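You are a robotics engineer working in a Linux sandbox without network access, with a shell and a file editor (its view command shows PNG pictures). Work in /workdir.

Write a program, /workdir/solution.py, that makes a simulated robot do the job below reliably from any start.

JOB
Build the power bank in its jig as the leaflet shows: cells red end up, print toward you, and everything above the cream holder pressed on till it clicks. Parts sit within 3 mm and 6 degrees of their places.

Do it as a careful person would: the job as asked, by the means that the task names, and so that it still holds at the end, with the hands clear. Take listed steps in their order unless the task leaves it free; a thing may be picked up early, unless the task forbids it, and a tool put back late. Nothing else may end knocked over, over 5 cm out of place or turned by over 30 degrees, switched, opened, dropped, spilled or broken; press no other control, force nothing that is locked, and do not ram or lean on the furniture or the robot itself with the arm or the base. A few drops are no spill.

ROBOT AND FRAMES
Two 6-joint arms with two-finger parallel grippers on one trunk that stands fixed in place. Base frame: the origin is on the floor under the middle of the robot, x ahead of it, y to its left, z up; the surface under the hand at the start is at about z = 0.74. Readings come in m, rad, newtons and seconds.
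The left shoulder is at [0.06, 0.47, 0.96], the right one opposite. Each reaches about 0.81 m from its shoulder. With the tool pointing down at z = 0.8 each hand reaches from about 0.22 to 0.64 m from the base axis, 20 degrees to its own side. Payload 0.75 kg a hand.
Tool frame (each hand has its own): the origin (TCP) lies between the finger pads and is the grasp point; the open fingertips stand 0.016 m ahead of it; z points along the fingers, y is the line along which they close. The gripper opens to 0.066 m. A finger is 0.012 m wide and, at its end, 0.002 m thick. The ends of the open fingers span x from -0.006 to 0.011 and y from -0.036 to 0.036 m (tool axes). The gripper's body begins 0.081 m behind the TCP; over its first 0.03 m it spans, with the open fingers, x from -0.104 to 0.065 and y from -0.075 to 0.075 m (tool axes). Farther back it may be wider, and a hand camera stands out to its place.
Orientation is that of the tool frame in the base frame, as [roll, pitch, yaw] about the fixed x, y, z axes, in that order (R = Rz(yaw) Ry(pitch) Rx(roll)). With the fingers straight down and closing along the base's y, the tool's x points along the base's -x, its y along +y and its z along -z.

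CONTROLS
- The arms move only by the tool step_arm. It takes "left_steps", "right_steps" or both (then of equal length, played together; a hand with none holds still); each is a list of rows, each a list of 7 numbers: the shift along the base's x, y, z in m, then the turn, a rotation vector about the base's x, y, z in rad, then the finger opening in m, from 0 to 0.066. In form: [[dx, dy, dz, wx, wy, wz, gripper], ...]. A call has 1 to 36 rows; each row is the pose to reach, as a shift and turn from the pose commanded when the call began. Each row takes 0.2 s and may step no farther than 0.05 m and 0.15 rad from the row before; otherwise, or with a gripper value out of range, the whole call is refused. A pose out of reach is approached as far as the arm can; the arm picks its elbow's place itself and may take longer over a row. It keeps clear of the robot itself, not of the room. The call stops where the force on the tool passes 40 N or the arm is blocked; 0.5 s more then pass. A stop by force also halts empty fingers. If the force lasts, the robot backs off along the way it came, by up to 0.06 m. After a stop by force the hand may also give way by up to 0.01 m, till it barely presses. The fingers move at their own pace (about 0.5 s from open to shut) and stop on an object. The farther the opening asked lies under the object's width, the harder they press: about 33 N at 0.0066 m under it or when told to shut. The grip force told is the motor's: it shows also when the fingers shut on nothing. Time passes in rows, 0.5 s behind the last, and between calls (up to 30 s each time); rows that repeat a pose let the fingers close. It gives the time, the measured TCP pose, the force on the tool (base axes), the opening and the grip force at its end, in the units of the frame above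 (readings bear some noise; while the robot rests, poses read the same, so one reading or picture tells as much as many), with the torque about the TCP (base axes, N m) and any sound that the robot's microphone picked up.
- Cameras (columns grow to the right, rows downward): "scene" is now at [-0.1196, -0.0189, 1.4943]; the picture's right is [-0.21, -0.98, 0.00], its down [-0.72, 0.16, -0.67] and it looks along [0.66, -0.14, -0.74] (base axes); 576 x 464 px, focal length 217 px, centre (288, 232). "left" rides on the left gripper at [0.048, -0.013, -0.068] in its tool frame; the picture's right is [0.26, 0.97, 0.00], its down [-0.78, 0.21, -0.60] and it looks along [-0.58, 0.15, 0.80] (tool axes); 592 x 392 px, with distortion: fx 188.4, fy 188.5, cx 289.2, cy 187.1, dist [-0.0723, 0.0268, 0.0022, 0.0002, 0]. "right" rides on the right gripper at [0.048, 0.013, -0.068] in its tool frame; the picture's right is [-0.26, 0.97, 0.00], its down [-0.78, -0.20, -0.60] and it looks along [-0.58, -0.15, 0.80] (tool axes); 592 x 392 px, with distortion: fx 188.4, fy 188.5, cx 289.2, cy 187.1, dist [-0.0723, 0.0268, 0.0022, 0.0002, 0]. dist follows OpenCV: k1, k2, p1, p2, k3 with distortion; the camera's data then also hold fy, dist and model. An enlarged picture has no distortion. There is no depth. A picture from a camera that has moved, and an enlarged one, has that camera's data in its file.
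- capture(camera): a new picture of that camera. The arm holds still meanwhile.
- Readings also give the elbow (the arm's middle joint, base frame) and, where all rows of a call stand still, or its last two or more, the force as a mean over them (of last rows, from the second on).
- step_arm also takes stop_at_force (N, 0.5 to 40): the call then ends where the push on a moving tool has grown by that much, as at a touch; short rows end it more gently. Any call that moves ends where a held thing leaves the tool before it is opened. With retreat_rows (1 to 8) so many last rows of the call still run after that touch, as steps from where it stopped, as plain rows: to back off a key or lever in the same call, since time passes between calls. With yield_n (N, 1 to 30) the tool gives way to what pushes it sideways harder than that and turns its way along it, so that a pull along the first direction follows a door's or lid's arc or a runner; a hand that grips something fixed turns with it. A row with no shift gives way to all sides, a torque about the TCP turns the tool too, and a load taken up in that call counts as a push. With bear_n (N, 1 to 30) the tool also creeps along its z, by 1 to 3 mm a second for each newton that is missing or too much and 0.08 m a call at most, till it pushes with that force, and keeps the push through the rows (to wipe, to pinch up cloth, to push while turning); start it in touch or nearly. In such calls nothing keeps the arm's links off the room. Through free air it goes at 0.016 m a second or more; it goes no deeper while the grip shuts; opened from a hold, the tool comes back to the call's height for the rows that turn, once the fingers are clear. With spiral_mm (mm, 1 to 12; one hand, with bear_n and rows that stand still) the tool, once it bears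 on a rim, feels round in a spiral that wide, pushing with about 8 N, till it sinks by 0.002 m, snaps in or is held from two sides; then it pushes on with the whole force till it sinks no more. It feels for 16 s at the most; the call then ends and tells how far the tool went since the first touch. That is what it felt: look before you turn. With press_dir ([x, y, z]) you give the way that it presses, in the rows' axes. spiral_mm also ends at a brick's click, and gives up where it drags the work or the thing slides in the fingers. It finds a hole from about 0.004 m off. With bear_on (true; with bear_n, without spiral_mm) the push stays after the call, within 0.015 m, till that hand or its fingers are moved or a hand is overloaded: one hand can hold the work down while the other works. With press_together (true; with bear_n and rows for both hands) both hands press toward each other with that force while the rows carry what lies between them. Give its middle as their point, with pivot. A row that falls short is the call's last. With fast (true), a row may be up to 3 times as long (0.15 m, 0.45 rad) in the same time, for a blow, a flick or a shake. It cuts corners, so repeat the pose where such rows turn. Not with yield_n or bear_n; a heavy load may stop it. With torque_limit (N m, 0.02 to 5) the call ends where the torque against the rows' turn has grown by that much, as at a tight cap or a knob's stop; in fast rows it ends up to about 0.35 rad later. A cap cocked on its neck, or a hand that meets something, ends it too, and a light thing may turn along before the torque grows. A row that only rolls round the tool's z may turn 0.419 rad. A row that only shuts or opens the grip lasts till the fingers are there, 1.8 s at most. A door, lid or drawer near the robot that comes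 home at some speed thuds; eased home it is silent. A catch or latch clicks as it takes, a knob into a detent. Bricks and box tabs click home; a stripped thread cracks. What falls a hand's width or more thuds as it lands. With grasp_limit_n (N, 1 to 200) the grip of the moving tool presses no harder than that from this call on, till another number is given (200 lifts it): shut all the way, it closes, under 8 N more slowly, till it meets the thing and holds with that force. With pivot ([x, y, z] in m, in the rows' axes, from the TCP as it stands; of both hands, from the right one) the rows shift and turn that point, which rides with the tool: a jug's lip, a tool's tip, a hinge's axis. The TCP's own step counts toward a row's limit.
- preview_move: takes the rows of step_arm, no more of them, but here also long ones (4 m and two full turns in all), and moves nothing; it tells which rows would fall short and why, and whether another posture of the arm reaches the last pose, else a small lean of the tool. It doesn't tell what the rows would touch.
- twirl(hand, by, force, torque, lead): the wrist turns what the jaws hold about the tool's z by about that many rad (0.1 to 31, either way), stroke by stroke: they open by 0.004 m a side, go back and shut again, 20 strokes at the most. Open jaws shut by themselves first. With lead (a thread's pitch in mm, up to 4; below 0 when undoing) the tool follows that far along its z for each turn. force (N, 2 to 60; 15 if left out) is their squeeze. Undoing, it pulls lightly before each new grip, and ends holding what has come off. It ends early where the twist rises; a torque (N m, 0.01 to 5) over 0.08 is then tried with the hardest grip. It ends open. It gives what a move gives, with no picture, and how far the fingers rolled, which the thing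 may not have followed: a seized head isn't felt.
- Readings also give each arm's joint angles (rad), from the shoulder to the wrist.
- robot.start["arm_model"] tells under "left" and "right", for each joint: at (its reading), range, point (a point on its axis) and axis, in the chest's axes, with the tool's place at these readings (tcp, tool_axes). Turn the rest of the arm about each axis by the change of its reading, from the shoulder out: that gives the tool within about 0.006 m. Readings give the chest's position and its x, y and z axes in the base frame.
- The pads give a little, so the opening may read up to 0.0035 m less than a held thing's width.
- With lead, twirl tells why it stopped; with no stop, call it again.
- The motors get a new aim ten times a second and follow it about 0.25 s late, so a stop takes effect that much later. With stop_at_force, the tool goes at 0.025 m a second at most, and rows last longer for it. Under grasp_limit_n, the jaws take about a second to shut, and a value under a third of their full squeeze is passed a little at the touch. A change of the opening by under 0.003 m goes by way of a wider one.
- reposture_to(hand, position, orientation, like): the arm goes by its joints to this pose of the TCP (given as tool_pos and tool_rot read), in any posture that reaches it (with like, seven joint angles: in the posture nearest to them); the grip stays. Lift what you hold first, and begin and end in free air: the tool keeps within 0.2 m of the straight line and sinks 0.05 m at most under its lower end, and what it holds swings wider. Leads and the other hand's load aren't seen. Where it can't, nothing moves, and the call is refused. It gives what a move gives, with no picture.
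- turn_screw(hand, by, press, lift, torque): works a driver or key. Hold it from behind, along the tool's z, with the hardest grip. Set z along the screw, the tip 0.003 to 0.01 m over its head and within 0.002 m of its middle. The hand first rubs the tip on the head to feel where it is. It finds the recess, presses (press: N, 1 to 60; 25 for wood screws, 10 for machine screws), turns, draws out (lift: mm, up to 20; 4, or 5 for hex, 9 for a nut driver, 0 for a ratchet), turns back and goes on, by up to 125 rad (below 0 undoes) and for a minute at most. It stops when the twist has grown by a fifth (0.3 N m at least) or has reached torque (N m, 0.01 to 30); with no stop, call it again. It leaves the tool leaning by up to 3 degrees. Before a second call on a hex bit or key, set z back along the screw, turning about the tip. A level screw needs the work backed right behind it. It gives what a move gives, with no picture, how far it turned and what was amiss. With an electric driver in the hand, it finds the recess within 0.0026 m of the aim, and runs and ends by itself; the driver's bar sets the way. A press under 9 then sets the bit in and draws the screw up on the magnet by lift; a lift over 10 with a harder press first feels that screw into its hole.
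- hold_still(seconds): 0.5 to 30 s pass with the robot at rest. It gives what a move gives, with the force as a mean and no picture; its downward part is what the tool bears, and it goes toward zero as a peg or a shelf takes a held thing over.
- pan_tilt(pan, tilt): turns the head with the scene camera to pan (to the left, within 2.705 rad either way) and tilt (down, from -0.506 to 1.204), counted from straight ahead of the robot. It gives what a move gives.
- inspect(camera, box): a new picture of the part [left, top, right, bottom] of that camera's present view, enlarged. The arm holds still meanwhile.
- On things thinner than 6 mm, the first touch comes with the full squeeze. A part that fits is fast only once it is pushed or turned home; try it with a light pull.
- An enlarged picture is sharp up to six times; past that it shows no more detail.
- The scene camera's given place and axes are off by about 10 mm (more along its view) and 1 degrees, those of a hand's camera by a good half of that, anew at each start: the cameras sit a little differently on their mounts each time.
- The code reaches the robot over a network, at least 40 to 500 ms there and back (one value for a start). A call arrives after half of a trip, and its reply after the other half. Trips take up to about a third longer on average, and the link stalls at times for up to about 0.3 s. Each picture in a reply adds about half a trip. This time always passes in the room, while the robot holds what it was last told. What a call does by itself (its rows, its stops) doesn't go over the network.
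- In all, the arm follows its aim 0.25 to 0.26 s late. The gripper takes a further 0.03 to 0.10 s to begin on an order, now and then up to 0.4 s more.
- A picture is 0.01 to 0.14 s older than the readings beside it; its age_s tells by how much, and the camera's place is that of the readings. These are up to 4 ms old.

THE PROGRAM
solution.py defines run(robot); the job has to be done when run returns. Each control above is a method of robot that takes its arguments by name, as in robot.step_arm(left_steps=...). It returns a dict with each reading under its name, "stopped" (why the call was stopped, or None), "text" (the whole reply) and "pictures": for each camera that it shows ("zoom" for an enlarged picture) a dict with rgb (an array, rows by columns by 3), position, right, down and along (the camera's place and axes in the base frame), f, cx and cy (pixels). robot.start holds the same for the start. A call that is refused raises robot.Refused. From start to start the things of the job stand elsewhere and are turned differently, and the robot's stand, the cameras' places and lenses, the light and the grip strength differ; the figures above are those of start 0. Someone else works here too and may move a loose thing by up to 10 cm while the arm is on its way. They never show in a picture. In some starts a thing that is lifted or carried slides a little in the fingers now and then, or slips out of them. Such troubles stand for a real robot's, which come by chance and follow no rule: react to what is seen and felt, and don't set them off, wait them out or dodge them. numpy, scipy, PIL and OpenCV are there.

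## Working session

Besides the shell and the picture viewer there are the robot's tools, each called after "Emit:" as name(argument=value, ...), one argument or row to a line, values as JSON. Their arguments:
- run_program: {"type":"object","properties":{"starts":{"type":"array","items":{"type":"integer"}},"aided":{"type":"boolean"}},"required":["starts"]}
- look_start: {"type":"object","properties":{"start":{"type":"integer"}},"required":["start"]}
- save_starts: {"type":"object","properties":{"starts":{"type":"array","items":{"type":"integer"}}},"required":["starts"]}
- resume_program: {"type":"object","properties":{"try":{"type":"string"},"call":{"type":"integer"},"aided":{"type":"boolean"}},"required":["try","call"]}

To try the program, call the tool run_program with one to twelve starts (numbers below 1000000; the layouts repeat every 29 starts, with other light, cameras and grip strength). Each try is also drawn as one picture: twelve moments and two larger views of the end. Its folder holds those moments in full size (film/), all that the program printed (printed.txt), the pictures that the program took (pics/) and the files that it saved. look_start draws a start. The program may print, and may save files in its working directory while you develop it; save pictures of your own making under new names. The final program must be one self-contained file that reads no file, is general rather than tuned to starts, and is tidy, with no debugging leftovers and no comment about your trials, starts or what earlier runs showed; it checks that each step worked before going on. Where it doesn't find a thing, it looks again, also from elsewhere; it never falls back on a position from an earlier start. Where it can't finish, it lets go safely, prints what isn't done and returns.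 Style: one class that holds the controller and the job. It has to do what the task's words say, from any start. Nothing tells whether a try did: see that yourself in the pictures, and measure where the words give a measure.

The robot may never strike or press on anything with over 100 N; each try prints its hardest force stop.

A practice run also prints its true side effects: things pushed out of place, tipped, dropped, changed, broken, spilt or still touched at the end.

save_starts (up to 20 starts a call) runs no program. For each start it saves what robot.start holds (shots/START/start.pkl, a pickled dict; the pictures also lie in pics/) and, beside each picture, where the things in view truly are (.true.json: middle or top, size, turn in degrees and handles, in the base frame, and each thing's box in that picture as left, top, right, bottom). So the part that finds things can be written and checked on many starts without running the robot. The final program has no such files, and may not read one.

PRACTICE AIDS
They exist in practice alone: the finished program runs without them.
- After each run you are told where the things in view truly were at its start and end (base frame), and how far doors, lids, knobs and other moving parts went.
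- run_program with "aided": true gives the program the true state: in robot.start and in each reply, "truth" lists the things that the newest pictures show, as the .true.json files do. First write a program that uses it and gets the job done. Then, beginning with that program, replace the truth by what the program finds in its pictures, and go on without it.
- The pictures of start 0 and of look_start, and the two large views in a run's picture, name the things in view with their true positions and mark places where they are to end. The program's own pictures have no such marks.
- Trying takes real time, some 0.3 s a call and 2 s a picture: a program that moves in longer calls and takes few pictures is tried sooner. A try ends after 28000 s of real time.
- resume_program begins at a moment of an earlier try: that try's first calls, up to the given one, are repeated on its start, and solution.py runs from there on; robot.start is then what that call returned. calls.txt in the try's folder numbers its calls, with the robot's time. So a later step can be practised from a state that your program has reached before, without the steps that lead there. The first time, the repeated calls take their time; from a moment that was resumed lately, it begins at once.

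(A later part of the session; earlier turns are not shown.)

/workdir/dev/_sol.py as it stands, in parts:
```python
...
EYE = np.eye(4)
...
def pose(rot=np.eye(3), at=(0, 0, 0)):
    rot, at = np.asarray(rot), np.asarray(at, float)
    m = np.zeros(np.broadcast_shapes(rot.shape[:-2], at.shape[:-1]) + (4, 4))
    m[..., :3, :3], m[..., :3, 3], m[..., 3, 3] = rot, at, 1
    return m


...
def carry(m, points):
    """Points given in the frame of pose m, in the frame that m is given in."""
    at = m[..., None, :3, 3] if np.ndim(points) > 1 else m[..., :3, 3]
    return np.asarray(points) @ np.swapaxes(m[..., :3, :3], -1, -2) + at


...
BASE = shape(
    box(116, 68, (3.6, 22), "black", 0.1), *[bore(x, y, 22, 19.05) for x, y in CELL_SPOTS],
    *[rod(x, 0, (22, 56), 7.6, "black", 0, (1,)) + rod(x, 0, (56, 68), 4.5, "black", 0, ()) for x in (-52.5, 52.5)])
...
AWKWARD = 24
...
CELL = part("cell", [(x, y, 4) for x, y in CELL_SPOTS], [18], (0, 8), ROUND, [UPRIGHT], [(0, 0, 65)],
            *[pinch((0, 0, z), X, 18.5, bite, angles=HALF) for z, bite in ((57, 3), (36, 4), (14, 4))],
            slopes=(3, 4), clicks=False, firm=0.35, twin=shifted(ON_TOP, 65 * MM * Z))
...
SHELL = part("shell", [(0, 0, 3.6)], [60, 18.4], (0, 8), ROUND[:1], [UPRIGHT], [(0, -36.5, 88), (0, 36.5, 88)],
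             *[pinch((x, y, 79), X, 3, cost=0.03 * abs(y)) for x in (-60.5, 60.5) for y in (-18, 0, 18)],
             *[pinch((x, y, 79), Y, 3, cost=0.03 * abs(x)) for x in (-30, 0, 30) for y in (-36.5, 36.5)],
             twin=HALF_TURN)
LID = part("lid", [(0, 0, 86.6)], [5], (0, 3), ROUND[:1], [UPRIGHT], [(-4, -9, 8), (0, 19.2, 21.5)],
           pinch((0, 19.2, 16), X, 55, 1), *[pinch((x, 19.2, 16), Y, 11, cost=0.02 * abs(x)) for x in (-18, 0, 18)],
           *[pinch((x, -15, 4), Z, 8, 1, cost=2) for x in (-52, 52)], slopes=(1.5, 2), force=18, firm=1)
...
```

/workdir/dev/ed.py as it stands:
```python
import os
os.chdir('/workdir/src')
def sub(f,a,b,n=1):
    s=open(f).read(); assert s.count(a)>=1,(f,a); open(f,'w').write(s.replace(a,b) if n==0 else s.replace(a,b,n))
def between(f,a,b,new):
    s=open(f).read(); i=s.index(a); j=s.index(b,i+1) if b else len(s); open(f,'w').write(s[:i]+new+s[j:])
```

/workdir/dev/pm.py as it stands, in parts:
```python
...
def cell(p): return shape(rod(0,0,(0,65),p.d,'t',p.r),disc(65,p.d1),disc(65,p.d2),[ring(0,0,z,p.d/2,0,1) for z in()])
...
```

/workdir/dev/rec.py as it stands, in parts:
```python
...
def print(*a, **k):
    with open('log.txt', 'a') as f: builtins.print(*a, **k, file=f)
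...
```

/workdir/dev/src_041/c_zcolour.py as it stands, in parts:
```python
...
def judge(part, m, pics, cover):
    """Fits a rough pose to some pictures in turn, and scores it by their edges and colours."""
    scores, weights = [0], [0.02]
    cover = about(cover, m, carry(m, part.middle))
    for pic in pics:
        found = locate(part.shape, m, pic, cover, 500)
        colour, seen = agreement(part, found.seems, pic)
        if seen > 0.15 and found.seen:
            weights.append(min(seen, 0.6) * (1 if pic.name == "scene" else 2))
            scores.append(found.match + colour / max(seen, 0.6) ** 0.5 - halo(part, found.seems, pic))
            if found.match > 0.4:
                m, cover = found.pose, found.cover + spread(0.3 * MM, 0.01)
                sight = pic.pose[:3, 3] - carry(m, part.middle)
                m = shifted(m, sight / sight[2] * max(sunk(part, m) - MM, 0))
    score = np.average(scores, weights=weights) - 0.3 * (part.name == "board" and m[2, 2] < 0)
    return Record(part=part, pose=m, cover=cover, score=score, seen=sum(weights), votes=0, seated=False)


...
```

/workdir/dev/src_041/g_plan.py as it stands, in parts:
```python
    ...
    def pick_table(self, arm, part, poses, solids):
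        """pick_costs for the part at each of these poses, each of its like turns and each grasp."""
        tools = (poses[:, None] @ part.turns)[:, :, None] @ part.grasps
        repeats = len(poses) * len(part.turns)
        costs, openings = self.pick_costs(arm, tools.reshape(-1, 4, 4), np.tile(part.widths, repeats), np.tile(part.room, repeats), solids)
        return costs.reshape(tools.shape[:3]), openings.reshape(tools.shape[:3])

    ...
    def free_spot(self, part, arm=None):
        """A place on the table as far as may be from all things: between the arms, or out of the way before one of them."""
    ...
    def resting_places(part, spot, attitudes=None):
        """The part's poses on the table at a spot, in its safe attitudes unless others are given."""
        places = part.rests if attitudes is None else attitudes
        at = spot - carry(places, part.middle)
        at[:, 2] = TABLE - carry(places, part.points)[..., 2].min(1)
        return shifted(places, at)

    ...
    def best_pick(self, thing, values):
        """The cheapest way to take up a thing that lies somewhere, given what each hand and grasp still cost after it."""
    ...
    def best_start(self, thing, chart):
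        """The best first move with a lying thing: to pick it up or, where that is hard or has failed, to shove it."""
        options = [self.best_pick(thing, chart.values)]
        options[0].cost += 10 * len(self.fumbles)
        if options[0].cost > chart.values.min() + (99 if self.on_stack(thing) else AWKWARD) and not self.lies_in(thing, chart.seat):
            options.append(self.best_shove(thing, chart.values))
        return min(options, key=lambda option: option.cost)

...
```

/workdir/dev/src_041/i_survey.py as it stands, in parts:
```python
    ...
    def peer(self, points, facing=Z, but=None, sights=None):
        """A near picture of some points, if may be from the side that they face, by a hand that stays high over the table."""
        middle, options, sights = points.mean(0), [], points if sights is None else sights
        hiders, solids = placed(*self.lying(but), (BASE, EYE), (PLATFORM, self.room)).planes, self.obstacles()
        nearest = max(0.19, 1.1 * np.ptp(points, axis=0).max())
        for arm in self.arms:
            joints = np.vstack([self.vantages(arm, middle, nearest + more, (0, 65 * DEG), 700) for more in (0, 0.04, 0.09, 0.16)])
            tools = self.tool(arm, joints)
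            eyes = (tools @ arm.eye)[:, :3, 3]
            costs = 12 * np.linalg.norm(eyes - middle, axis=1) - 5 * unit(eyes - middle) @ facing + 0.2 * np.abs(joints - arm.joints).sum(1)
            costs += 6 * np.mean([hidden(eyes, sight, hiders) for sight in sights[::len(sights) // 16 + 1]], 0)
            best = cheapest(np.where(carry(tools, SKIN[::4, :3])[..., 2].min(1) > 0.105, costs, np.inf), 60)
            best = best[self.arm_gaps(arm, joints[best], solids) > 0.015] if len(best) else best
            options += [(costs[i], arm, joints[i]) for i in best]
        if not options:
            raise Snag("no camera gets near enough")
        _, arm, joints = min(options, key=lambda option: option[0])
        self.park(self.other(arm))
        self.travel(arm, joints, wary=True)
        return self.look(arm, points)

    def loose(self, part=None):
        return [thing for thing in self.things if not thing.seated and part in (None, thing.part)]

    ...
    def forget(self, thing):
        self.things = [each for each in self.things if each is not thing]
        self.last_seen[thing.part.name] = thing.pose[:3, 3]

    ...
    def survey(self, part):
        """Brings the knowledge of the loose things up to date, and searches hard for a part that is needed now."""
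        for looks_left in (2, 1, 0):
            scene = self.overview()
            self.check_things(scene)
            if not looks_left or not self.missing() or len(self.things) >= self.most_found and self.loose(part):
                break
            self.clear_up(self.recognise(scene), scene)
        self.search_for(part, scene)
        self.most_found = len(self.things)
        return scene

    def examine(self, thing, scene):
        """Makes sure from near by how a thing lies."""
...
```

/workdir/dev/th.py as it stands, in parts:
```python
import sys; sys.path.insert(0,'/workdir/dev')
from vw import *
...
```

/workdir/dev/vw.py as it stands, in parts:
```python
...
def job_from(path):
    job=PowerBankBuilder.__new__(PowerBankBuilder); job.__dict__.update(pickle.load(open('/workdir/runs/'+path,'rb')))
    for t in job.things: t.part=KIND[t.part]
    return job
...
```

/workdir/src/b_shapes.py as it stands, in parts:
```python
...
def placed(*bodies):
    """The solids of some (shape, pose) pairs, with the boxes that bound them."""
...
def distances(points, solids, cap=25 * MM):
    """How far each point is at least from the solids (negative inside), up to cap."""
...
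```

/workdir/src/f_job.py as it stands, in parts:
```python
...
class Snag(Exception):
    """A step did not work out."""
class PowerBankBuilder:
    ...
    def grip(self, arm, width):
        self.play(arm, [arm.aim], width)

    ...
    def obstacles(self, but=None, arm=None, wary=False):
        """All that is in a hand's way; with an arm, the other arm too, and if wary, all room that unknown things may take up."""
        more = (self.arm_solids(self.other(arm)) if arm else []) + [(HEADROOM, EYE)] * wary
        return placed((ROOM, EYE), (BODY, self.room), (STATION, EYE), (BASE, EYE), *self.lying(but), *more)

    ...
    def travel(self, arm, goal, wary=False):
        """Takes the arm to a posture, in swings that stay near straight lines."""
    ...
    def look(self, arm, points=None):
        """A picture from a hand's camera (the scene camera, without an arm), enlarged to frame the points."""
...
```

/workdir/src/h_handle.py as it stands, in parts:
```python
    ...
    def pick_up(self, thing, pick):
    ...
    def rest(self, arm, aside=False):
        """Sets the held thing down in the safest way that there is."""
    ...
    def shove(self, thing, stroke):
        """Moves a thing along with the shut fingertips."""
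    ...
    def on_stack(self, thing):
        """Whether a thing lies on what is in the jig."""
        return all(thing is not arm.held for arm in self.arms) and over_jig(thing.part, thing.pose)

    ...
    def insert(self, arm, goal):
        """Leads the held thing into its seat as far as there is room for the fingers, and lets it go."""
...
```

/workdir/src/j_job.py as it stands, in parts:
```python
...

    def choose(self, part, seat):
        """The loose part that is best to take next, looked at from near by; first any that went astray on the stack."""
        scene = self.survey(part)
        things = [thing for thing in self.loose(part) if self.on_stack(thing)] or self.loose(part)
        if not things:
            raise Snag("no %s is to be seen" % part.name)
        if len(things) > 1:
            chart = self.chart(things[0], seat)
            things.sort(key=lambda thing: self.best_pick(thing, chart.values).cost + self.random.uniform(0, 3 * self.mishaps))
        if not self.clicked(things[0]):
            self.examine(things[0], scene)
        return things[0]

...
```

```bash
cd /workdir; cat src/g_plan.py; sed -n 105,194p src/h_handle.py
```

```text
    # ------------------------------------------------------------ planning grasps
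    # A part gets from grasp to grasp by being set down on the table or by being handed over.
    # Costs stand for risk; they are infinite for what can't be done.

    def reach_costs(self, arm, *tools):
        """The cost of passing through these tool poses, for both wrist postures."""
        joints = self.postures(arm, np.array(tools))
        room = np.where(np.abs(np.diff(joints, axis=0)).max((0, -1)) < 0.9, self.freedom(arm, joints).min(0), 0)
        return np.where(room > 0.1, (0.3 / np.maximum(room, 0.1)) ** 2, np.inf)

    def pick_costs(self, arm, tools, widths, room, solids, others=None):
        """The cost of coming to these tool poses and of lifting from them, and the opening to come with.

        The fingers keep clear of the solids as they come, and of the others, if there are any, as they close."""
        back = tools @ pose(at=-RUN_IN * Z)
        costs = self.reach_costs(arm, back, tools, shifted(tools, LIFT * Z)).min(-1)
        ok = np.flatnonzero(np.isfinite(costs) & (carry(tools, PALM_SHAPE.corners.reshape(-1, 3))[..., 2].min(1) > TABLE))
        run_in = np.minimum(*[hand_gaps(tools[ok] @ pose(at=-by * Z), widths[ok] + 2 * SPARES[1], solids) for by in (0.015, RUN_IN)])
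        ok, run_in = ok[run_in > -MM], run_in[run_in > -MM]
        run_in = np.minimum(run_in, hand_gaps(tools[ok], widths[ok], others or solids))
        openings = np.minimum(widths[ok] + 2 * SPARES[:, None], WIDEST)
        risks = np.array([gap_cost(np.minimum(hand_gaps(tools[ok], opening, solids), run_in)) + gap_cost(own[ok]) for opening, own in zip(openings, room)])
        total, best = np.full(len(tools), np.inf), widths.copy()
        total[ok], best[ok] = costs[ok] + risks.min(0), openings[risks.argmin(0), np.arange(len(ok))]
        return total, best

    def pick_table(self, arm, part, poses, solids):
        """pick_costs for the part at each of these poses, each of its like turns and each grasp."""
        tools = (poses[:, None] @ part.turns)[:, :, None] @ part.grasps
        repeats = len(poses) * len(part.turns)
        costs, openings = self.pick_costs(arm, tools.reshape(-1, 4, 4), np.tile(part.widths, repeats), np.tile(part.room, repeats), solids)
        return costs.reshape(tools.shape[:3]), openings.reshape(tools.shape[:3])

    @staticmethod
    def slope(arm, part):
        """The turn that makes the far corner of the part's foot its lowest."""
        return np.cross(Z, np.r_[part.slopes * np.sign(-arm.base[:2, 3]), 0])

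    def seat_costs(self, arm, part, seat, grasps, widths, solids):
        """The poses in which the part may enter its seat (turned alike, leaning), and their cost with each grasp."""
        goals = (seat @ pose(turn(np.outer(LEANS, X)))[:, None] @ part.turns).reshape(-1, 4, 4)
        tools = (goals[:, None] @ grasps).reshape(-1, 4, 4)
        sloping = (nudged(goals, np.r_[(part.entries[0] + HOVER / 2) * Z, self.slope(arm, part)])[:, None] @ grasps).reshape(-1, 4, 4)
        costs = 3 * self.reach_costs(arm, shifted(tools, part.release.mean() * Z), sloping, shifted(sloping, -HOVER * Z)).min(-1)
        ok = np.flatnonzero(np.isfinite(costs))
        openings, high = np.tile(widths, len(goals))[ok] + 2 * SPARES[0], shifted(tools[ok], part.release[1] * Z)
        costs[ok] += gap_cost(np.minimum(*[hand_gaps(high @ pose(at=-by * Z), openings, solids) for by in (0, 0.012)]))
        costs[ok] += 0.15 * gap_cost(np.maximum(hand_gaps(tools[ok], openings, solids), 0)) + 1.5 * (1 - tools[ok, 2, 0])
        return goals, costs.reshape(len(goals), -1) + np.repeat(40 * LEANS, len(part.turns))[:, None]

    @staticmethod
    def pass_costs(part, grasps, widths, taken):
        """The cost of handing the part from these grasps to the part's grasp number taken, for each like turn."""
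        tools = (inverse(part.turns @ part.grasps[taken])[:, None] @ grasps).reshape(-1, 4, 4)
        ok = np.flatnonzero(tools[:, 2, 2] < 0.35)
        taker = placed((fingers_shape(part.widths[taken] + 2 * SPARES[1]), EYE), (fingers_shape(part.widths[taken]), EYE), (PALM_SHAPE, EYE), (WRIST_SHAPE, EYE))
        costs = np.full(len(tools), np.inf)
        costs[ok] = 3 + 2 * gap_cost(np.minimum(*[hand_gaps(tools[ok], np.tile(widths, len(part.turns))[ok] + by, taker) for by in (0, 2 * SPARES[0])]) - MM)
        costs[ok] += 1 + tools[ok, 2, 2]
        return costs.reshape(len(part.turns), -1)

    def free_spot(self, part, arm=None):
        """A place on the table as far as may be from all things: between the arms, or out of the way before one of them."""
        spots = np.array([(x, y, 0) for x in np.arange(-0.12, 0.121, 0.02) for y in np.arange(-0.33, -0.245, 0.02)])
        spots[:, 0] += 0.3 * self.midline + 0.7 * arm.base[0, 3] if arm else self.midline
        things = np.array([carry(m, body.middle) for body, m in self.lying()] + [Z + Y])
        sizes = np.array([body.size.max() / 2 for body, _ in self.lying()] + [0])
        clear = (np.linalg.norm(spots[:, None, :2] - things[:, :2], axis=2) - sizes).min(1) - part.size.max() / 2
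        reach = np.max([np.linalg.norm(spots[:, :2] - each.base[:2, 3], axis=1) for each in ([arm] if arm else self.arms)], 0)
        return spots[np.argmax(np.minimum(clear, 0.04) + 0.3 * np.minimum(clear, 0.14) - 0.5 * np.abs(reach - np.clip(reach, 0.32, 0.53)) - 0.1 * np.abs(spots[:, 1] + 0.3))]

    @staticmethod
    def resting_places(part, spot, attitudes=None):
        """The part's poses on the table at a spot, in its safe attitudes unless others are given."""
        places = part.rests if attitudes is None else attitudes
        at = spot - carry(places, part.middle)
        at[:, 2] = TABLE - carry(places, part.points)[..., 2].min(1)
        return shifted(places, at)

    def rest_costs(self, arm, places, solids):
        """The poses from which the held thing may be let go onto these places, and their costs."""
        goals = (places[:, None] @ arm.held.part.turns).reshape(-1, 4, 4)
        tips = FINGER_SKIN[:, :3] + arm.grip_width / 2 * Y
        drops = np.maximum(TABLE - carry(goals @ arm.grasp, np.vstack([tips, tips * [1, -1, 1]]))[..., 2].min(1), 0)
        goals, n = shifted(goals, np.outer(drops, Z)), len(goals)
        costs = self.pick_costs(arm, shifted(goals @ arm.grasp, MM * Z), np.full(n, arm.grip_width), np.tile(SPARES[:, None], n), solids)[0]
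        return goals, costs + 2 * drops / MM

    def chart(self, thing, seat):
        """For each hand and grasp, what it still costs to get the thing to the seat."""
        part, solids = thing.part, self.obstacles(thing)
        places = self.resting_places(part, self.free_spot(part))
        rest = np.array([self.pick_table(arm, part, places, solids)[0].min(1) for arm in self.arms])
        values = np.array([self.seat_costs(arm, part, seat, part.grasps, part.widths, solids)[1].min(0) for arm in self.arms]) + part.costs
        for _ in range(3):
            from_rest = 3 + (rest + values[:, None]).min((0, 2))
            better = (rest + from_rest[:, None]).min(1)
            for giver in (0, 1):
                for taken in cheapest(values[1 - giver]):
                    if taken not in part.passes:
                        part.passes[taken] = self.pass_costs(part, part.grasps, part.widths, taken).min(0)
                    better[giver] = np.minimum(better[giver], part.passes[taken] + values[1 - giver, taken])
            values = np.minimum(values, better + part.costs)
        return Record(seat=seat, solids=solids, values=values, places=places, from_rest=3 + (rest + values[:, None]).min((0, 2)))

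    def eased_costs(self, arm, thing, grasps, rise, twist, lean):
        """pick_costs for a hand that is raised, and turned so that its fingers turn the thing as they close; with its poses."""
        part, tools, solids = thing.part, shifted(thing.pose @ grasps, rise * Z), self.obstacles(thing)
        widths, room = np.tile(part.widths, len(part.turns)), np.tile(part.room, len(part.turns))
        pivots, swings = pose(at=carry(tools, PAD)), pose(turn(twist * Z + lean * np.cross(tools[:, :3, 1], Z)))
        swings = pivots @ swings @ inverse(pivots)
        if twist or lean:
            widths = widths * np.cos(lean) / np.cos(twist) + 0.012 * (np.tan(abs(twist)) + np.sin(abs(lean)))
            costs, openings = self.pick_costs(arm, swings @ tools, widths, np.tile(SPARES[:, None], len(tools)), self.obstacles(), solids)
            costs += 12 * (widths > 0.5 * part.size.max()) * bool(twist)
            for i in np.flatnonzero(np.isfinite(costs)):
                costs[i] += gap_cost(distances(carry(swings[i] @ thing.pose, part.points) + 4 * MM * Z, solids).min())
        else:
            costs, openings = self.pick_costs(arm, tools, widths, room, solids)
        costs[(np.abs(tools[:, 2, 1]) > 0.3) & bool(rise or twist or lean)] = np.inf
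        return costs, openings, inverse(thing.pose) @ tools, inverse(thing.pose) @ swings @ tools

    def best_pick(self, thing, values):
        """The cheapest way to take up a thing that lies somewhere, given what each hand and grasp still cost after it."""
        part, best = thing.part, Record(cost=np.inf)
        grasps = (part.turns[:, None] @ part.grasps).reshape(-1, 4, 4)
        for rise, twist, lean, cost in EASINGS:
            for arm, value in zip(self.arms, values):
                if best.cost > value.min() + cost + 1 and not (twist and part.turns is ROUND):
                    costs, openings, held, aims = self.eased_costs(arm, thing, grasps, rise, twist, lean)
                    costs += cost + np.tile(value, len(part.turns)) + self.random.uniform(0, self.mishaps, costs.shape)
                    for failed in (inverse(thing.pose) @ tool for tool in self.fumbles):
                        parallel = np.abs((aims * failed)[:, :3, :3].sum(1)).min(1) > np.cos(25 * DEG)
                        costs += 15 * parallel * (np.linalg.norm(aims[:, :3, 3] - failed[:3, 3], axis=1) < 0.01)
                    i = costs.argmin()
                    if costs[i] < best.cost:
                        best = Record(cost=costs[i], arm=arm, grasp=held[i], aim=aims[i], width=part.widths[i % len(part.widths)], opening=openings[i])
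        return best

    @staticmethod
    def shoves(thing):
        """The ways in which a lying thing can be shoved, straight or round by one end: its poses along each, and the track of the point that is pushed."""
        part, shares = thing.part, np.linspace(0, 1, 6)
        middle, length = carry(thing.pose, part.middle), thing.pose[:3, part.size.argmax()] * [1, 1, 0] * part.size.max()
        ways = [(pose(at=np.outer(shares, far * way)), middle) for way in ROUND[::2, :3, 0] for far in (0.025, 0.05, 0.08)]
        for end in (length, -length) * int(np.linalg.norm(length) > 0.05):
            for pivot, angles in ((pose(at=middle - 0.23 * end), (-55, -40, -25, 25, 40, 55)), (pose(at=middle + 0.12 * end), (-70, 70))):
                ways += [(pivot @ pose(turn(np.outer(shares, angle * DEG * Z))) @ inverse(pivot), middle + 0.42 * end) for angle in angles]
        return np.array([moves @ thing.pose for moves, _ in ways]), np.array([carry(moves, point) for moves, point in ways])

    def overhang(self, part, poses):
        """How far a part at these poses reaches under the robot's platform and the room round it."""
        return BODY.corners[..., 0].max() - carry(inverse(self.room) @ poses, part.points)[..., 0].min(-1)

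    def shove_costs(self, thing, paths, values):
        """The cost of what is in the way of these paths of a thing, and of taking it at their ends or else shoving it on."""
        part, ends = thing.part, paths[:, -1]
        points = carry(paths[:, 1:], part.points) + 1.5 * MM * Z
        hindrances = placed((STATION if points[..., 2].min() < TABLE / 4 else FIXTURES, EYE), (WALLS, EYE), (BASE, EYE), *self.lying(thing))
        gaps = distances(points, hindrances).min(-1)
        outward = np.array([(carry(ends, part.middle) - arm.base[:3, 3]) * [1, 1, 0] for arm in self.arms])
        reach, across = np.linalg.norm(outward, axis=2), np.abs(np.cross(unit(outward), ends[:, :3, part.size.argmax()])[..., 2])
        later = values.min() + 30 + (np.abs(reach - np.clip(reach, 0.3, 0.55)) * (100 + 100 * across)).min(0) - 0.2 * gaps[:, -1] / MM
        costs = 8 * np.maximum(-gaps.min(1), 0) / MM + 10 * np.exp(-gaps[:, -1] / (8 * MM)) + 0.6 * np.maximum(self.overhang(part, ends) / MM + 50, 0)
        free = cheapest(costs + later, 30000 // (len(part.turns) * len(part.grasps)))
        for arm, value in zip(self.arms, values):
            later[free] = np.minimum(later[free], (self.pick_table(arm, part, ends[free], self.obstacles(thing))[0].min(1) + value).min(1))
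        return costs + later

    def best_stroke(self, arm, thing, track):
        """The tool poses with which the shut fingertips push a thing along a track, or drag it where they can't get behind it."""
        way, points, best = unit(track[1] - track[0]), carry(thing.pose, thing.part.points), Record(cost=np.inf)
        others, solids, behind = self.obstacles(thing), self.obstacles(), track[0] - np.outer(np.arange(0, 0.1, MM), way)
        low, high = points[:, 2].min(), points[:, 2].max()
        inside = distances(behind + np.linspace(low - track[0, 2], high - track[0, 2], 8)[:, None, None] * Z, placed((thing.part.shape, thing.pose))).min(0) < MM
        back, tilt, bearing, roll = np.mgrid[-6:19:6, 15:66:5, -45:46:15, 0:360:90].reshape(4, -1)
        starts = (behind[np.flatnonzero(inside).max(initial=0)] - np.outer(back * MM, way)) * [1, 1, 0] + (low + 4 * MM) * Z
        tools = fingertip_poses(starts, np.arctan2(*(starts - arm.base[:3, 3]).T[1::-1]) + bearing * DEG, tilt * DEG, roll * DEG)[0]
        ends = shifted(tools, track[-1] - track[0] + np.outer(np.maximum(back, 0) * MM, way))
        costs = self.reach_costs(arm, shifted(tools, (high - low + 0.01) * Z), tools, ends).min(-1) + 0.03 * tilt + 4 * (back < 0)
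        rises = np.arange(0, high - low + 2 * MM, 2 * MM)
        for i in cheapest(costs, 300):
            if costs[i] < best.cost:
                free = np.minimum.accumulate(hand_gaps(shifted(tools[i], np.outer(rises[::-1], Z)), 0, solids) > 0)
                rise = rises[-free.sum()]
                path = shifted(tools[i], np.vstack([np.zeros(3), track - track[0] + max(back[i], 0) * MM * way]) + rise * Z)
                cost = costs[i] + 0.5 * gap_cost(hand_gaps(path, 0, others).min()) + 14 * rise / rises[-1]
                if free.any() and cost < best.cost:
                    best = Record(cost=cost, arm=arm, path=path, sink=min(rise, 9 * MM))
        return best

    def best_shove(self, thing, values):
        """The best stroke by which a thing gets to where it is easier to take."""
        paths, tracks = self.shoves(thing)
        costs, best = 4 + self.shove_costs(thing, paths, values) + self.mishaps * self.random.uniform(2, 5, len(paths)), Record(cost=np.inf)
        for i in cheapest(costs):
            for arm in self.arms:
                if costs[i] < best.cost:
                    stroke = self.best_stroke(arm, thing, tracks[i])
                    stroke.cost, stroke.end = stroke.cost + costs[i], paths[i, -1]
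                    best = min(best, stroke, key=lambda each: each.cost)
        return best

    def best_start(self, thing, chart):
        """The best first move with a lying thing: to pick it up or, where that is hard or has failed, to shove it."""
        options = [self.best_pick(thing, chart.values)]
        options[0].cost += 10 * len(self.fumbles)
        if options[0].cost > chart.values.min() + (99 if self.on_stack(thing) else AWKWARD) and not self.lies_in(thing, chart.seat):
            options.append(self.best_shove(thing, chart.values))
        return min(options, key=lambda option: option.cost)

    def best_move(self, arm, chart):
        """What best to do next with the thing that the arm holds: seat it, set it down or hand it over."""
        part, grasp, width = arm.held.part, arm.grasp[None], np.array([arm.grip_width])
        goals, costs = self.seat_costs(arm, part, chart.seat, grasp, width, chart.solids)
        options = [Record(cost=costs.min(), action="seat", goal=goals[costs.argmin()])]
        goals, costs = self.rest_costs(arm, chart.places, chart.solids)
        costs += chart.from_rest.repeat(len(part.turns))
        options.append(Record(cost=costs.min(), action="rest", goal=goals[costs.argmin()]))
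        values = chart.values[int(arm is self.arms[0])]
        for taken in cheapest(values, 60):
            costs = self.pass_costs(part, grasp, width, taken)[:, 0] + values[taken] + self.random.uniform(0, self.mishaps)
            taking = part.turns[costs.argmin()] @ part.grasps[taken]
            options.append(Record(cost=costs.min(), action="pass", grasp=taking, aim=taking, width=part.widths[taken],
                                  opening=min(part.widths[taken] + 2 * SPARES[1], WIDEST)))
        for option in sorted(options, key=lambda option: option.cost)[:12]:
            if option.action == "pass":
                option.goal = self.meeting(arm, option.grasp)
            if np.isfinite(option.cost) and option.goal is not None:
                return option
        raise Snag("there is no way on with the %s" % part.name)

    def meeting(self, giver, grasp):
        """A pose of the held thing, low over the table, at which both hands can hold it; None if there is none."""
        part, taker, solids = giver.held.part, self.other(giver), self.obstacles()
        poses = pose(Rotation.random(6000, rng=self.random).as_matrix())
        spots = self.free_spot(part) + self.random.uniform([-0.02, -0.01, 0.05], [0.02, 0.04, 0.24], (len(poses), 3))
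        poses, costs = shifted(poses, spots - carry(poses, part.middle)), 12 * spots[:, 2]
        for arm, g in ((giver, giver.grasp), (taker, grasp)):
            tools = poses @ g
            joints = np.nan_to_num(self.postures(arm, tools))
            costs += (self.reach_costs(arm, tools, tools @ pose(at=-RUN_IN * Z)) + 0.08 * np.abs(joints - arm.joints).sum(-1)).min(-1)
            costs += 2 * np.maximum(tools[:, 2, 2], 0) + np.maximum(tools[:, 0, 2] * arm.signs[0], -0.3)
            costs[carry(tools, PALM_SHAPE.corners.reshape(-1, 3))[..., 2].min(1) < TABLE + 0.015] = np.inf
        best = poses[cheapest(costs, 250)]
        if len(best):
            gaps = np.min([hand_gaps(best @ g @ pose(at=-by * Z), WIDEST, solids) for g in (giver.grasp, grasp) for by in (0, RUN_IN)]
                          + [distances(carry(best, part.points), solids).min(1)], 0)
            return next(iter(best[gaps > 0.015]), None)
        return None

    def rest(self, arm, aside=False):
        """Sets the held thing down in the safest way that there is."""
        part, solids = arm.held.part, self.obstacles()
        tilted = (pose(turn(15 * DEG * np.array([X, -X, Y, -Y])))[:, None] @ part.rests).reshape(-1, 4, 4)
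        for attitudes in (part.rests, part.attitudes, tilted):
            for spot in (self.free_spot(part, each) for each in ((arm, None) if aside else (None, arm))):
                goals, costs = self.rest_costs(arm, self.resting_places(part, spot, attitudes), solids)
                if np.isfinite(costs.min()):
                    return self.set_down(arm, goals[costs.argmin()])
        raise Snag("there is no place to set down the %s" % part.name)

    def shove(self, thing, stroke):
        """Moves a thing along with the shut fingertips."""
        arm, self.fumbles = stroke.arm, []
        self.park(self.other(arm))
        self.grip(arm, 0)
        self.come_over(arm, shifted(stroke.path[0], 0.025 * Z), stroke.path[0], stroke.path[-1])
        found = locate(thing.part.shape, thing.pose, self.look_at(arm, thing), spread(2.5 * MM, 0.03))
        path = shifted(stroke.path, (carry(found.pose, thing.part.middle) - carry(thing.pose, thing.part.middle)) * [1, 1, 0])
        self.trace("shove", found, thing.pose)  #D
        self.glide(arm, shifted(path[0], 3 * MM * Z), 4 * MM)
        self.settle(arm, shifted(path[0], 3 * MM * Z), 1.5 * MM)
        thing.pose, joints = stroke.end, [arm.joints]
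        for tool in shifted(path, -stroke.sink * Z):
            joints.extend(self.straight(arm, joints[-1], tool, 4 * MM))
        self.follow(arm, joints[:max(np.logical_and.accumulate(leeway(np.array(joints)) > 0).sum(), 1)], learn=False)
        self.trace("shoved", None, path[-1], self.tool(arm))  #D
        self.relax(arm)
        self.rise(arm, LIFT)

    def make_way(self, thing, seat, cost):
        """Sets aside a loose thing that makes another one hard to take or to seat; tells whether there was one."""
        ends = np.array([thing.pose[:3, 3], seat[:3, 3]])
        reaches = [(np.linalg.norm(each.pose[:3, 3] - ends, axis=1).min() - 2 * each.part.size.max(), each) for each in self.loose() if each is not thing]
        for _, blocker in sorted((pair for pair in reaches if pair[0] < 0.04), key=lambda pair: pair[0])[:4]:
            self.forget(blocker)
            eased = self.best_start(thing, self.chart(thing, seat)).cost
            self.things.append(blocker)
            if eased < cost - 10:
                part, solids = blocker.part, self.obstacles(blocker)
                values = [self.pick_table(arm, part, self.resting_places(part, self.free_spot(part, arm)), solids)[0].min((0, 1)) for arm in self.arms]
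                pick = self.best_pick(blocker, values + part.costs)
                print("  blocker", part.name, "%.1f -> %.1f, %.1f" % (cost, eased, pick.cost))  #D
                if pick.cost < cost - eased:
                    self.pick_up(blocker, pick)
                    self.rest(pick.arm, aside=True)
                    return True
        return False

    def hand_over(self, giver, pick):
        thing, taker = giver.held, self.other(giver)
        tool = pick.goal @ giver.grasp
        self.come_to(giver, tool, tool @ pose(at=-RUN_IN * Z))
        self.relax(giver)
        self.find_in_hand(giver)
        self.grasp(taker, thing, pick, spread(2.5 * MM, 0.03))
        giver.held = None
        self.let_go(giver, giver.grip_width + 2 * SPARES[1], 0.06)
        self.find_in_hand(taker)
        self.park(giver)

    def fetch(self, thing, seat):
        """Gets a thing into a hand in such a way that it can be seated; tells the hand and the pose to aim for."""
        chart = self.chart(thing, seat)
        print("  chart", chart.values.min(1).round(1))  #D
        for _ in range(8):
            arm = next((arm for arm in self.arms if arm.held), None)
            if arm is None:
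                start = self.best_start(thing, chart)
                print("  start", round(start.cost, 1), *([] if start.cost > 1e9 else [start.arm.name, carry(start.grasp, PAD) * 1e3, start.width] if hasattr(start, "grasp") else ["SHOVE", start.arm.name, carry(start.path[[0, -1]], PAD).ravel() * 1e3, start.sink]))  #D
                if start.cost > AWKWARD and self.make_way(thing, seat, start.cost):
                    chart = self.chart(thing, seat)
                elif not np.isfinite(start.cost):
                    raise Snag("there is no way to take the %s" % thing.part.name)
                elif hasattr(start, "grasp"):
                    self.pick_up(thing, start)
                else:
                    self.shove(thing, start)
                    raise Snag("the %s was hard to take and has been shoved aside" % thing.part.name)
                continue
            move = self.best_move(arm, chart)
            print("  move", arm.name, move.action, round(move.cost, 1))  #D
            if move.action == "seat":
                return arm, move.goal
            if move.action == "rest":
                self.set_down(arm, move.goal)
            else:
                self.hand_over(arm, move)
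        raise Snag("the %s does not get into a fit grasp" % thing.part.name)
```

```bash
cd /workdir; awk '/def park/,/def look/' src/f_job.py | head -70; sed -n 1,39p src/h_handle.py
```

```text
    def park(self, arm):
        if np.abs(arm.joints - PARKED).max() > 0.1:
            self.travel(arm, PARKED)

    # ------------------------------------------------------------ looking

    def hand_solids(self, arm):
        return [(body, self.tool(arm)) for body in (fingers_shape(arm.opening), PALM_SHAPE)]

    def look(self, arm, points=None):
    # ------------------------------------------------------------ handling parts

    def come_to(self, arm, *tools):
        """Travels to the first of some tool poses, in the posture that serves best for all of them."""
        joints = self.postures(arm, tools[0])
        costs = self.reach_costs(arm, *tools) + 0.1 * np.nan_to_num(np.abs(joints - arm.joints).sum(1))
        if not np.isfinite(costs.min()):
            raise Snag("out of the %s arm's reach" % arm.name)
        self.travel(arm, joints[costs.argmin()])

    def clear_above(self, arm, tool, joints, least=0.0):
        """The lowest pose straight over a tool pose at which the hand and its load are clear of all things."""
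        tools = shifted(tool, np.outer(np.arange(least, 0.125, 0.005), Z))
        joints = self.posture_near(arm, tools, joints)
        reached = np.minimum.accumulate(leeway(joints)) > 0.05
        return tools[np.where(reached, np.minimum(self.arm_gaps(arm, np.nan_to_num(joints), self.obstacles()), 0.018), -1).argmax()]

    def come_over(self, arm, *tools):
        """Like come_to, but the last stretch between other things leads straight down."""
        above = self.clear_above(arm, tools[0], self.postures(arm, tools[0])[self.reach_costs(arm, *tools).argmin()])
        self.come_to(arm, above, *tools)
        if above[2, 3] > tools[0][2, 3]:
            self.glide(arm, tools[0], 6 * MM)

    def rise(self, arm, least):
        self.withdraw(arm, self.clear_above(arm, self.tool(arm), arm.joints, least))
        if self.arm_gaps(arm, arm.joints[None], self.obstacles())[0] < 8 * MM:
            self.dip(arm, -0.03)

    def find_in_hand(self, arm, swing=np.zeros(3)):
        """Measures how the held thing sits between the fingers, which may have failed to swing it round."""
        thing, tool = arm.held, self.tool(arm)
        cover = turned(spread([1.5 * MM, 0.4 * MM, 1.5 * MM], [0.05, 0.06, 0.03]), tool[:3, :3]) + spread(0.01 * np.linalg.norm(swing), 0)
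        cover[3:, 3:] += 0.5 * np.outer(swing, swing)
        pic = self.look_at(arm, thing)
        found = track(thing.part.shape, thing.pose, pic, about(cover, thing.pose, carry(tool, PAD)), ASTRAY)
        self.trace("in hand", found, thing.pose, tool)  #D
        if found.match > 0.4:
            self.put(thing, found.pose)
```

```bash
cd /workdir/dev; cat > /tmp/e.py <<'E'
import sys; sys.path.insert(0,'/workdir/dev')
from ed import *
sub('g_plan.py','''    def eased_costs(self''','''    def chart_aside(self, thing):
        """For each hand and grasp, what it costs to set the thing down out of the way."""
        part, solids = thing.part, self.obstacles(thing)
        values = [self.pick_table(arm, part, self.resting_places(part, self.free_spot(part, arm)), solids)[0].min((0, 1)) for arm in self.arms]
        return Record(seat=part.seats[0], values=values + part.costs)

    def eased_costs(self''')
sub('h_handle.py','''                part, solids = blocker.part, self.obstacles(blocker)
                values = [self.pick_table(arm, part, self.resting_places(part, self.free_spot(part, arm)), solids)[0].min((0, 1)) for arm in self.arms]
                pick = self.best_pick(blocker, values + part.costs)
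                print("  blocker", part.name,''','''                pick = self.best_pick(blocker, self.chart_aside(blocker).values)
                print("  blocker", blocker.part.name,''')
sub('j_job.py','''    def choose(self, part, seat):''','''    def hemmed_in(self, thing):
        """What it would cost to set a thing aside once the jig is full."""
        things = self.things
        self.things = things + [Record(part=part, pose=part.seats[0], seated=True) for part in (SHELL, LID)]
        cost = self.best_pick(thing, self.chart_aside(thing).values).cost
        self.things = things
        return cost

    def clear_jig(self, scene):
        """While the stack is low, fetches away the loose things that could hardly be got at behind it later."""
        for thing in self.loose():
            if not thing.weighed and not self.on_stack(thing) and distances(carry(thing.pose, thing.part.middle), placed((BASE, EYE))) < 0.12:
                thing.weighed, later = True, self.hemmed_in(thing)
                if later > AWKWARD and self.best_start(thing, self.chart_aside(thing)).cost < later - 12:
                    self.examine(thing, scene)
                    start = self.best_start(thing, self.chart_aside(thing))
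                    print("  clear", thing.part.name, (thing.pose[:3, 3] * 1e3).round(), "%.1f -> %.1f" % (later, start.cost))  #D
                    if start.cost < later:
                        self.take(thing, start)
                        self.rest(start.arm, aside=True)

    def choose(self, part, seat):''')
sub('j_job.py','''        scene = self.survey(part)
        things = [thing for''','''        scene = self.survey(part)
        if len(self.built) < len(CELL.seats):
            self.clear_jig(scene)
        things = [thing for''')
sub('h_handle.py','''                elif not np.isfinite(start.cost):
                    raise Snag("there is no way to take the %s" % thing.part.name)
                elif hasattr(start, "grasp"):
                    self.pick_up(thing, start)
                else:
                    self.shove(thing, start)
                    raise Snag("the %s was hard to take and has been shoved aside" % thing.part.name)
                continue
''','''                else:
                    self.take(thing, start)
                continue
''')
sub('h_handle.py','''    def make_way(self''','''    def take(self, thing, start):
        """Makes the first move with a lying thing; it is a snag if that does not bring it into a hand."""
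        if not np.isfinite(start.cost):
            raise Snag("there is no way to take the %s" % thing.part.name)
        if not hasattr(start, "grasp"):
            self.shove(thing, start)
            thing.weighed = False
            raise Snag("the %s was hard to take and has been shoved aside" % thing.part.name)
        self.pick_up(thing, start)

    def make_way(self''')
sub('c_zcolour.py','votes=0, seated=False)','votes=0, seated=False, weighed=False)')
sub('i_survey.py','''0.2 * np.abs(joints - arm.joints).sum(1)
            costs += 6''','''0.2 * np.abs(joints - arm.joints).sum(1)
            costs += self.random.uniform(0, 0.5 * self.mishaps, len(costs)) + 6''')
sub('i_survey.py','''        self.travel(arm, joints, wary=True)
        return self.look(arm, points)''','''        self.travel(arm, joints, wary=True)
        if arm.width < 0.03 and not arm.held:
            self.grip(arm, 0.045)
        return self.look(arm, points)''')
sub('i_survey.py','''        """Brings the knowledge of the loose things up to date, and searches hard for a part that is needed now."""
''','''        """Brings the knowledge of the loose things up to date, and searches hard for a part that is needed now.

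        If it could not be found before, the things of its colour are looked at anew."""
        for thing in self.loose() if self.mishaps % 2 and not self.loose(part) else ():
            if thing.part.colour == part.colour:
                self.forget(thing)
''')
E
./py /tmp/e.py; awk '/def obstacles/,/def park/' ../src/f_job.py; ls ../runs/*/state_0*.pkl | cut -d/ -f3 | uniq -c | tr '\n' ' '
```

```text
    def obstacles(self, but=None, arm=None, wary=False):
        """All that is in a hand's way; with an arm, the other arm too, and if wary, all room that unknown things may take up."""
        more = (self.arm_solids(self.other(arm)) if arm else []) + [(HEADROOM, EYE)] * wary
        return placed((ROOM, EYE), (BODY, self.room), (STATION, EYE), (BASE, EYE), *self.lying(but), *more)

    def arm_gaps(self, arm, joints, solids):
        """How far the arm and its load stay from the solids in these postures."""
        tools, _, points = chain(joints + arm.bias)
        tools, points = arm.base @ tools, carry(arm.base, points)
        forearm = points[:, 2:3] + np.linspace(0, 1, 8)[:, None] * (points[:, 3:4] - points[:, 2:3])
        gaps = np.minimum(hand_gaps(tools, arm.opening, solids), distances(forearm, solids, 0.07).min(1) - 0.045)
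        if arm.held:
            gaps = np.minimum(gaps, distances(carry(tools @ inverse(arm.grasp), arm.held.part.points), solids).min(1))
        return gaps

    def way_to(self, arm, goal, solids):
        """Postures by way of which the arm gets to the goal without touching anything."""
        start = arm.joints
        ends = self.arm_gaps(arm, np.array([start, goal]), solids)
        tips = self.tool(arm, np.array([start, goal]))[:, :3, 3]

        def free(a, b, margin):
            path = np.linspace(a, b, int(np.abs(b - a).max() / 0.04) + 3)
            away = np.linalg.norm(self.tool(arm, path)[:, None, :3, 3] - tips, axis=2)
            return (self.arm_gaps(arm, path, solids) > np.minimum((ends - MM + 0.12 * away).min(1), margin)).all()

        def raised(joints, by):
            return np.clip(joints + by * np.array([0, -1, 0.25, 0, 0, 0]), LOWEST + 0.05, HIGHEST - 0.05)

        for margin in (16 * MM, 8 * MM) * int(ends[1] > -4 * MM):
            routes = [[], [raised((start + goal) / 2, 0.2)], [raised((start + goal) / 2, 0.45)]]
            routes += [[raised(start, by), raised(goal, by)] for by in (0.12, 0.25, 0.5, 0.8)]
            routes += [[raised(end, self.random.uniform(0.05, 0.7)) + self.random.normal(0, 0.12, 6) * [1, 0, 1, 1, 1, 0] for end in (start, goal)] for _ in range(25)]
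            for route in routes:
                stops = np.clip([start] + route + [goal], LOWEST, HIGHEST)
                if all(free(a, b, margin) for a, b in zip(stops, stops[1:])):
                    return stops
        raise Snag("there is no free way for the %s arm" % arm.name)

    def travel(self, arm, goal, wary=False):
        """Takes the arm to a posture, in swings that stay near straight lines."""
        stops = self.way_to(arm, goal, self.obstacles(arm=arm, wary=wary))
        for a, b in zip(stops, stops[1:]):
            for pieces in range(1, 6):
                tips = self.tool(arm, np.linspace(a, b, 8 * pieces + 1))[:, :3, 3]
                bows = np.array([tips[8 * i:8 * i + 9] - np.linspace(tips[8 * i], tips[8 * i + 8], 9) for i in range(pieces)])
                if np.linalg.norm(bows, axis=2).max() < 0.13 and bows[..., 2].min() > -0.03:
                    break
            for joints in np.linspace(a, b, pieces + 1)[1:]:
                self.swing(arm, joints)

    def park(self, arm):
    252 041_start112     270 041_start119     281 041_start167     244 041_start30     252 041_start31     307 041_start33     298 041_start56     259 041_start58     253 041_start79     212 041_start82     251 041_start86     283 041_start96 
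```

```bash
cd /workdir/dev; cat > /tmp/e.py <<'E'
import sys; sys.path.insert(0,'/workdir/dev')
from ed import *
between('j_job.py','    def clear_jig(self, scene):','    def choose(self','''    def clear_jig(self, scene):
        """While the stack is low, fetches away the loose things that could hardly be got at behind it later."""
        for thing in self.loose():
            if not thing.weighed and not self.on_stack(thing) and distances(carry(thing.pose, thing.part.middle), placed((BASE, EYE))) < 0.12:
                later = self.hemmed_in(thing)
                if later > AWKWARD and self.best_start(thing, self.chart_aside(thing)).cost < later - 12:
                    self.examine(thing, scene)
                    start = self.best_start(thing, self.chart_aside(thing))
                    print("  clear", thing.part.name, (thing.pose[:3, 3] * 1e3).round(), "%.1f -> %.1f" % (later, start.cost))  #D
                    self.take(thing, start)
                    self.rest(start.arm, aside=True)
                thing.weighed = True

''')
sub('j_job.py','if len(self.built) < len(CELL.seats):','if len(self.built) < 4 and self.mishaps < 4:')
sub('h_handle.py','''            thing.weighed = False\n''','')
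E
./py /tmp/e.py; grep -n "def choose" -B3 ../src/j_job.py; grep -n "def distances" -A12 ../src/*.py | cut -c1-200; cat > /tmp/q.py <<'E'
import sys,glob,time; sys.path.insert(0,'/workdir/dev')
from vw import *
from multiprocessing import Pool
def one(run):
    import re
    n=int(re.findall(r'== cell.* call (\d+)',open('/workdir/runs/%s/log.txt'%run).read())[1])
    f=[p for p in sorted(glob.glob('/workdir/runs/%s/state_*.pkl'%run)) if int(p[-8:-4])>n][0]
    job=job_from(f[len('/workdir/runs/'):]); job.mishaps=0; out=[run]
    for thing in job.loose():
        d=distances(carry(thing.pose, thing.part.middle), placed((BASE, EYE)),0.2)
        if d<0.12:
            t=time.time(); later=job.hemmed_in(thing); now=job.best_start(thing, job.chart_aside(thing)) if later>AWKWARD else None
            out.append('   %s %s d%.0f later %.1f now %s %.0fs'%(thing.part.name,(carry(thing.pose,thing.part.middle)*1e3).round(),d*1e3,later,now and ('%.1f'%now.cost,hasattr(now,'grasp')),time.time()-t))
    return '\n'.join(out)
for s in Pool(2).map(one,[r.split('/')[-1] for r in sorted(glob.glob('/workdir/runs/041_*'))]): print(s)
E
./py /tmp/q.py
```

```text
65-                    self.rest(start.arm, aside=True)
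66-                thing.weighed = True
67-
68:    def choose(self, part, seat):
../src/b_shapes.py:176:def distances(points, solids, cap=25 * MM):
../src/b_shapes.py-177-    """How far each point is at least from the solids (negative inside), up to cap."""
../src/b_shapes.py-178-    flat = points.reshape(-1, 3).astype(np.float32)
../src/b_shapes.py-179-    out = np.full(len(flat), cap, np.float32)
../src/b_shapes.py-180-    order = np.flatnonzero(flat[:, 2] < solids.high[:, 2].max(initial=-1) + cap)
../src/b_shapes.py-181-    order = order[np.argsort(flat[order, 0])]
../src/b_shapes.py-182-    x, y, z = columns = np.ascontiguousarray(flat[order].T)
../src/b_shapes.py-183-    for planes, low, high in zip(solids.planes.astype(np.float32), solids.low - cap, solids.high + cap):
../src/b_shapes.py-184-        span = slice(*np.searchsorted(x, np.float32([low[0], high[0]])))
../src/b_shapes.py-185-        near = span.start + np.flatnonzero((y[span] > low[1]) & (y[span] < high[1]) & (z[span] > low[2]) & (z[span] < high[2]))
../src/b_shapes.py-186-        if len(near):
../src/b_shapes.py-187-            depth = (planes[:, :3] @ columns[:, near] + planes[:, 3:]).max(0)
../src/b_shapes.py-188-            out[order[near]] = np.minimum(out[order[near]], depth)
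041_start112
   rail [-148.   34.    6.] d90 later 22.7 now None 3s
   plug [ 69. -74.   9.] d40 later 53.4 now ('31.0', False) 9s
   plug [-159.  -84.   10.] d101 later 47.4 now ('18.1', False) 9s
   board [ -16. -130.   11.] d96 later 12.5 now None 2s
041_start119
   shell [150. -76.  43.] d92 later 0.2 now None 4s
   cell [-157.  -90.   32.] d99 later 0.5 now None 0s
   rail [ -61. -111.    7.] d77 later 10.6 now None 4s
   rail [78. 81.  7.] d47 later inf now ('inf', False) 18s
041_start167
   cell [-160. -108.   32.] d102 later 0.3 now None 0s
   plug [53. 67. 10.] d33 later inf now ('inf', False) 15s
   display [-118.  -89.    8.] d60 later 13.4 now None 3s
   board [154. -96.  12.] d96 later 0.3 now None 1s
   shell [170.   6.  43.] d110 later 0.2 now None 4s
041_start30
   cell [-177.  -70.   32.] d119 later 0.2 now None 0s
   rail [-90. -88.   5.] d54 later 7.7 now None 5s
   plug [ 73. -65.  10.] d31 later 16.1 now None 3s
   display [150.  69.   8.] d92 later inf now ('49.5', False) 33s
041_start31
   shell [145. -43.  43.] d87 later 0.2 now None 5s
   display [ -13. -114.    8.] d80 later 9.0 now None 6s
041_start33
   rail [-51. -78.  11.] d44 later inf now ('54.1', False) 26s
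   rail [ -66. -112.    7.] d78 later 10.2 now None 6s
   plug [ 48. -99.  10.] d65 later 37.8 now ('15.9', False) 11s
   plug [ 41. -66.  10.] d32 later 51.4 now ('38.7', False) 11s
   shell [166. -39.  43.] d108 later 0.2 now None 3s
041_start56
   cell [-153.   77.   32.] d95 later 0.3 now None 0s
   plug [ 27. -83.   9.] d49 later 13.8 now None 3s
041_start58
   rail [-153.  -21.   10.] d95 later inf now ('72.2', False) 22s
   plug [-154.  -96.    9.] d96 later inf now ('14.9', False) 12s
   display [  74. -122.    9.] d88 later 0.3 now None 3s
   board [ -87. -123.   12.] d89 later 0.8 now None 2s
041_start79
   plug [ 121. -138.   10.] d104 later 25.7 now ('16.1', False) 10s
   display [123. -95.   8.] d65 later 1.1 now None 4s
   board [-15. -88.  12.] d54 later 0.8 now None 2s
041_start82
   rail [-155.  -10.    6.] d97 later 24.4 now ('24.4', True) 9s
   plug [ 75. -89.   9.] d55 later 40.4 now ('19.5', False) 15s
041_start86
   cell [-105.   -3.   32.] d47 later 0.3 now None 0s
   plug [ 161. -126.   10.] d103 later 8.5 now None 2s
   board [   8. -123.   11.] d89 later 12.4 now None 2s
   shell [170.   6.  43.] d110 later 0.2 now None 3s
041_start96
   cell [-178.  -75.   32.] d120 later 0.1 now None 1s
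   plug [-135. -110.    9.] d77 later 21.4 now None 3s
   display [-172.   82.    8.] d114 later 56.7 now ('56.7', True) 23s
```

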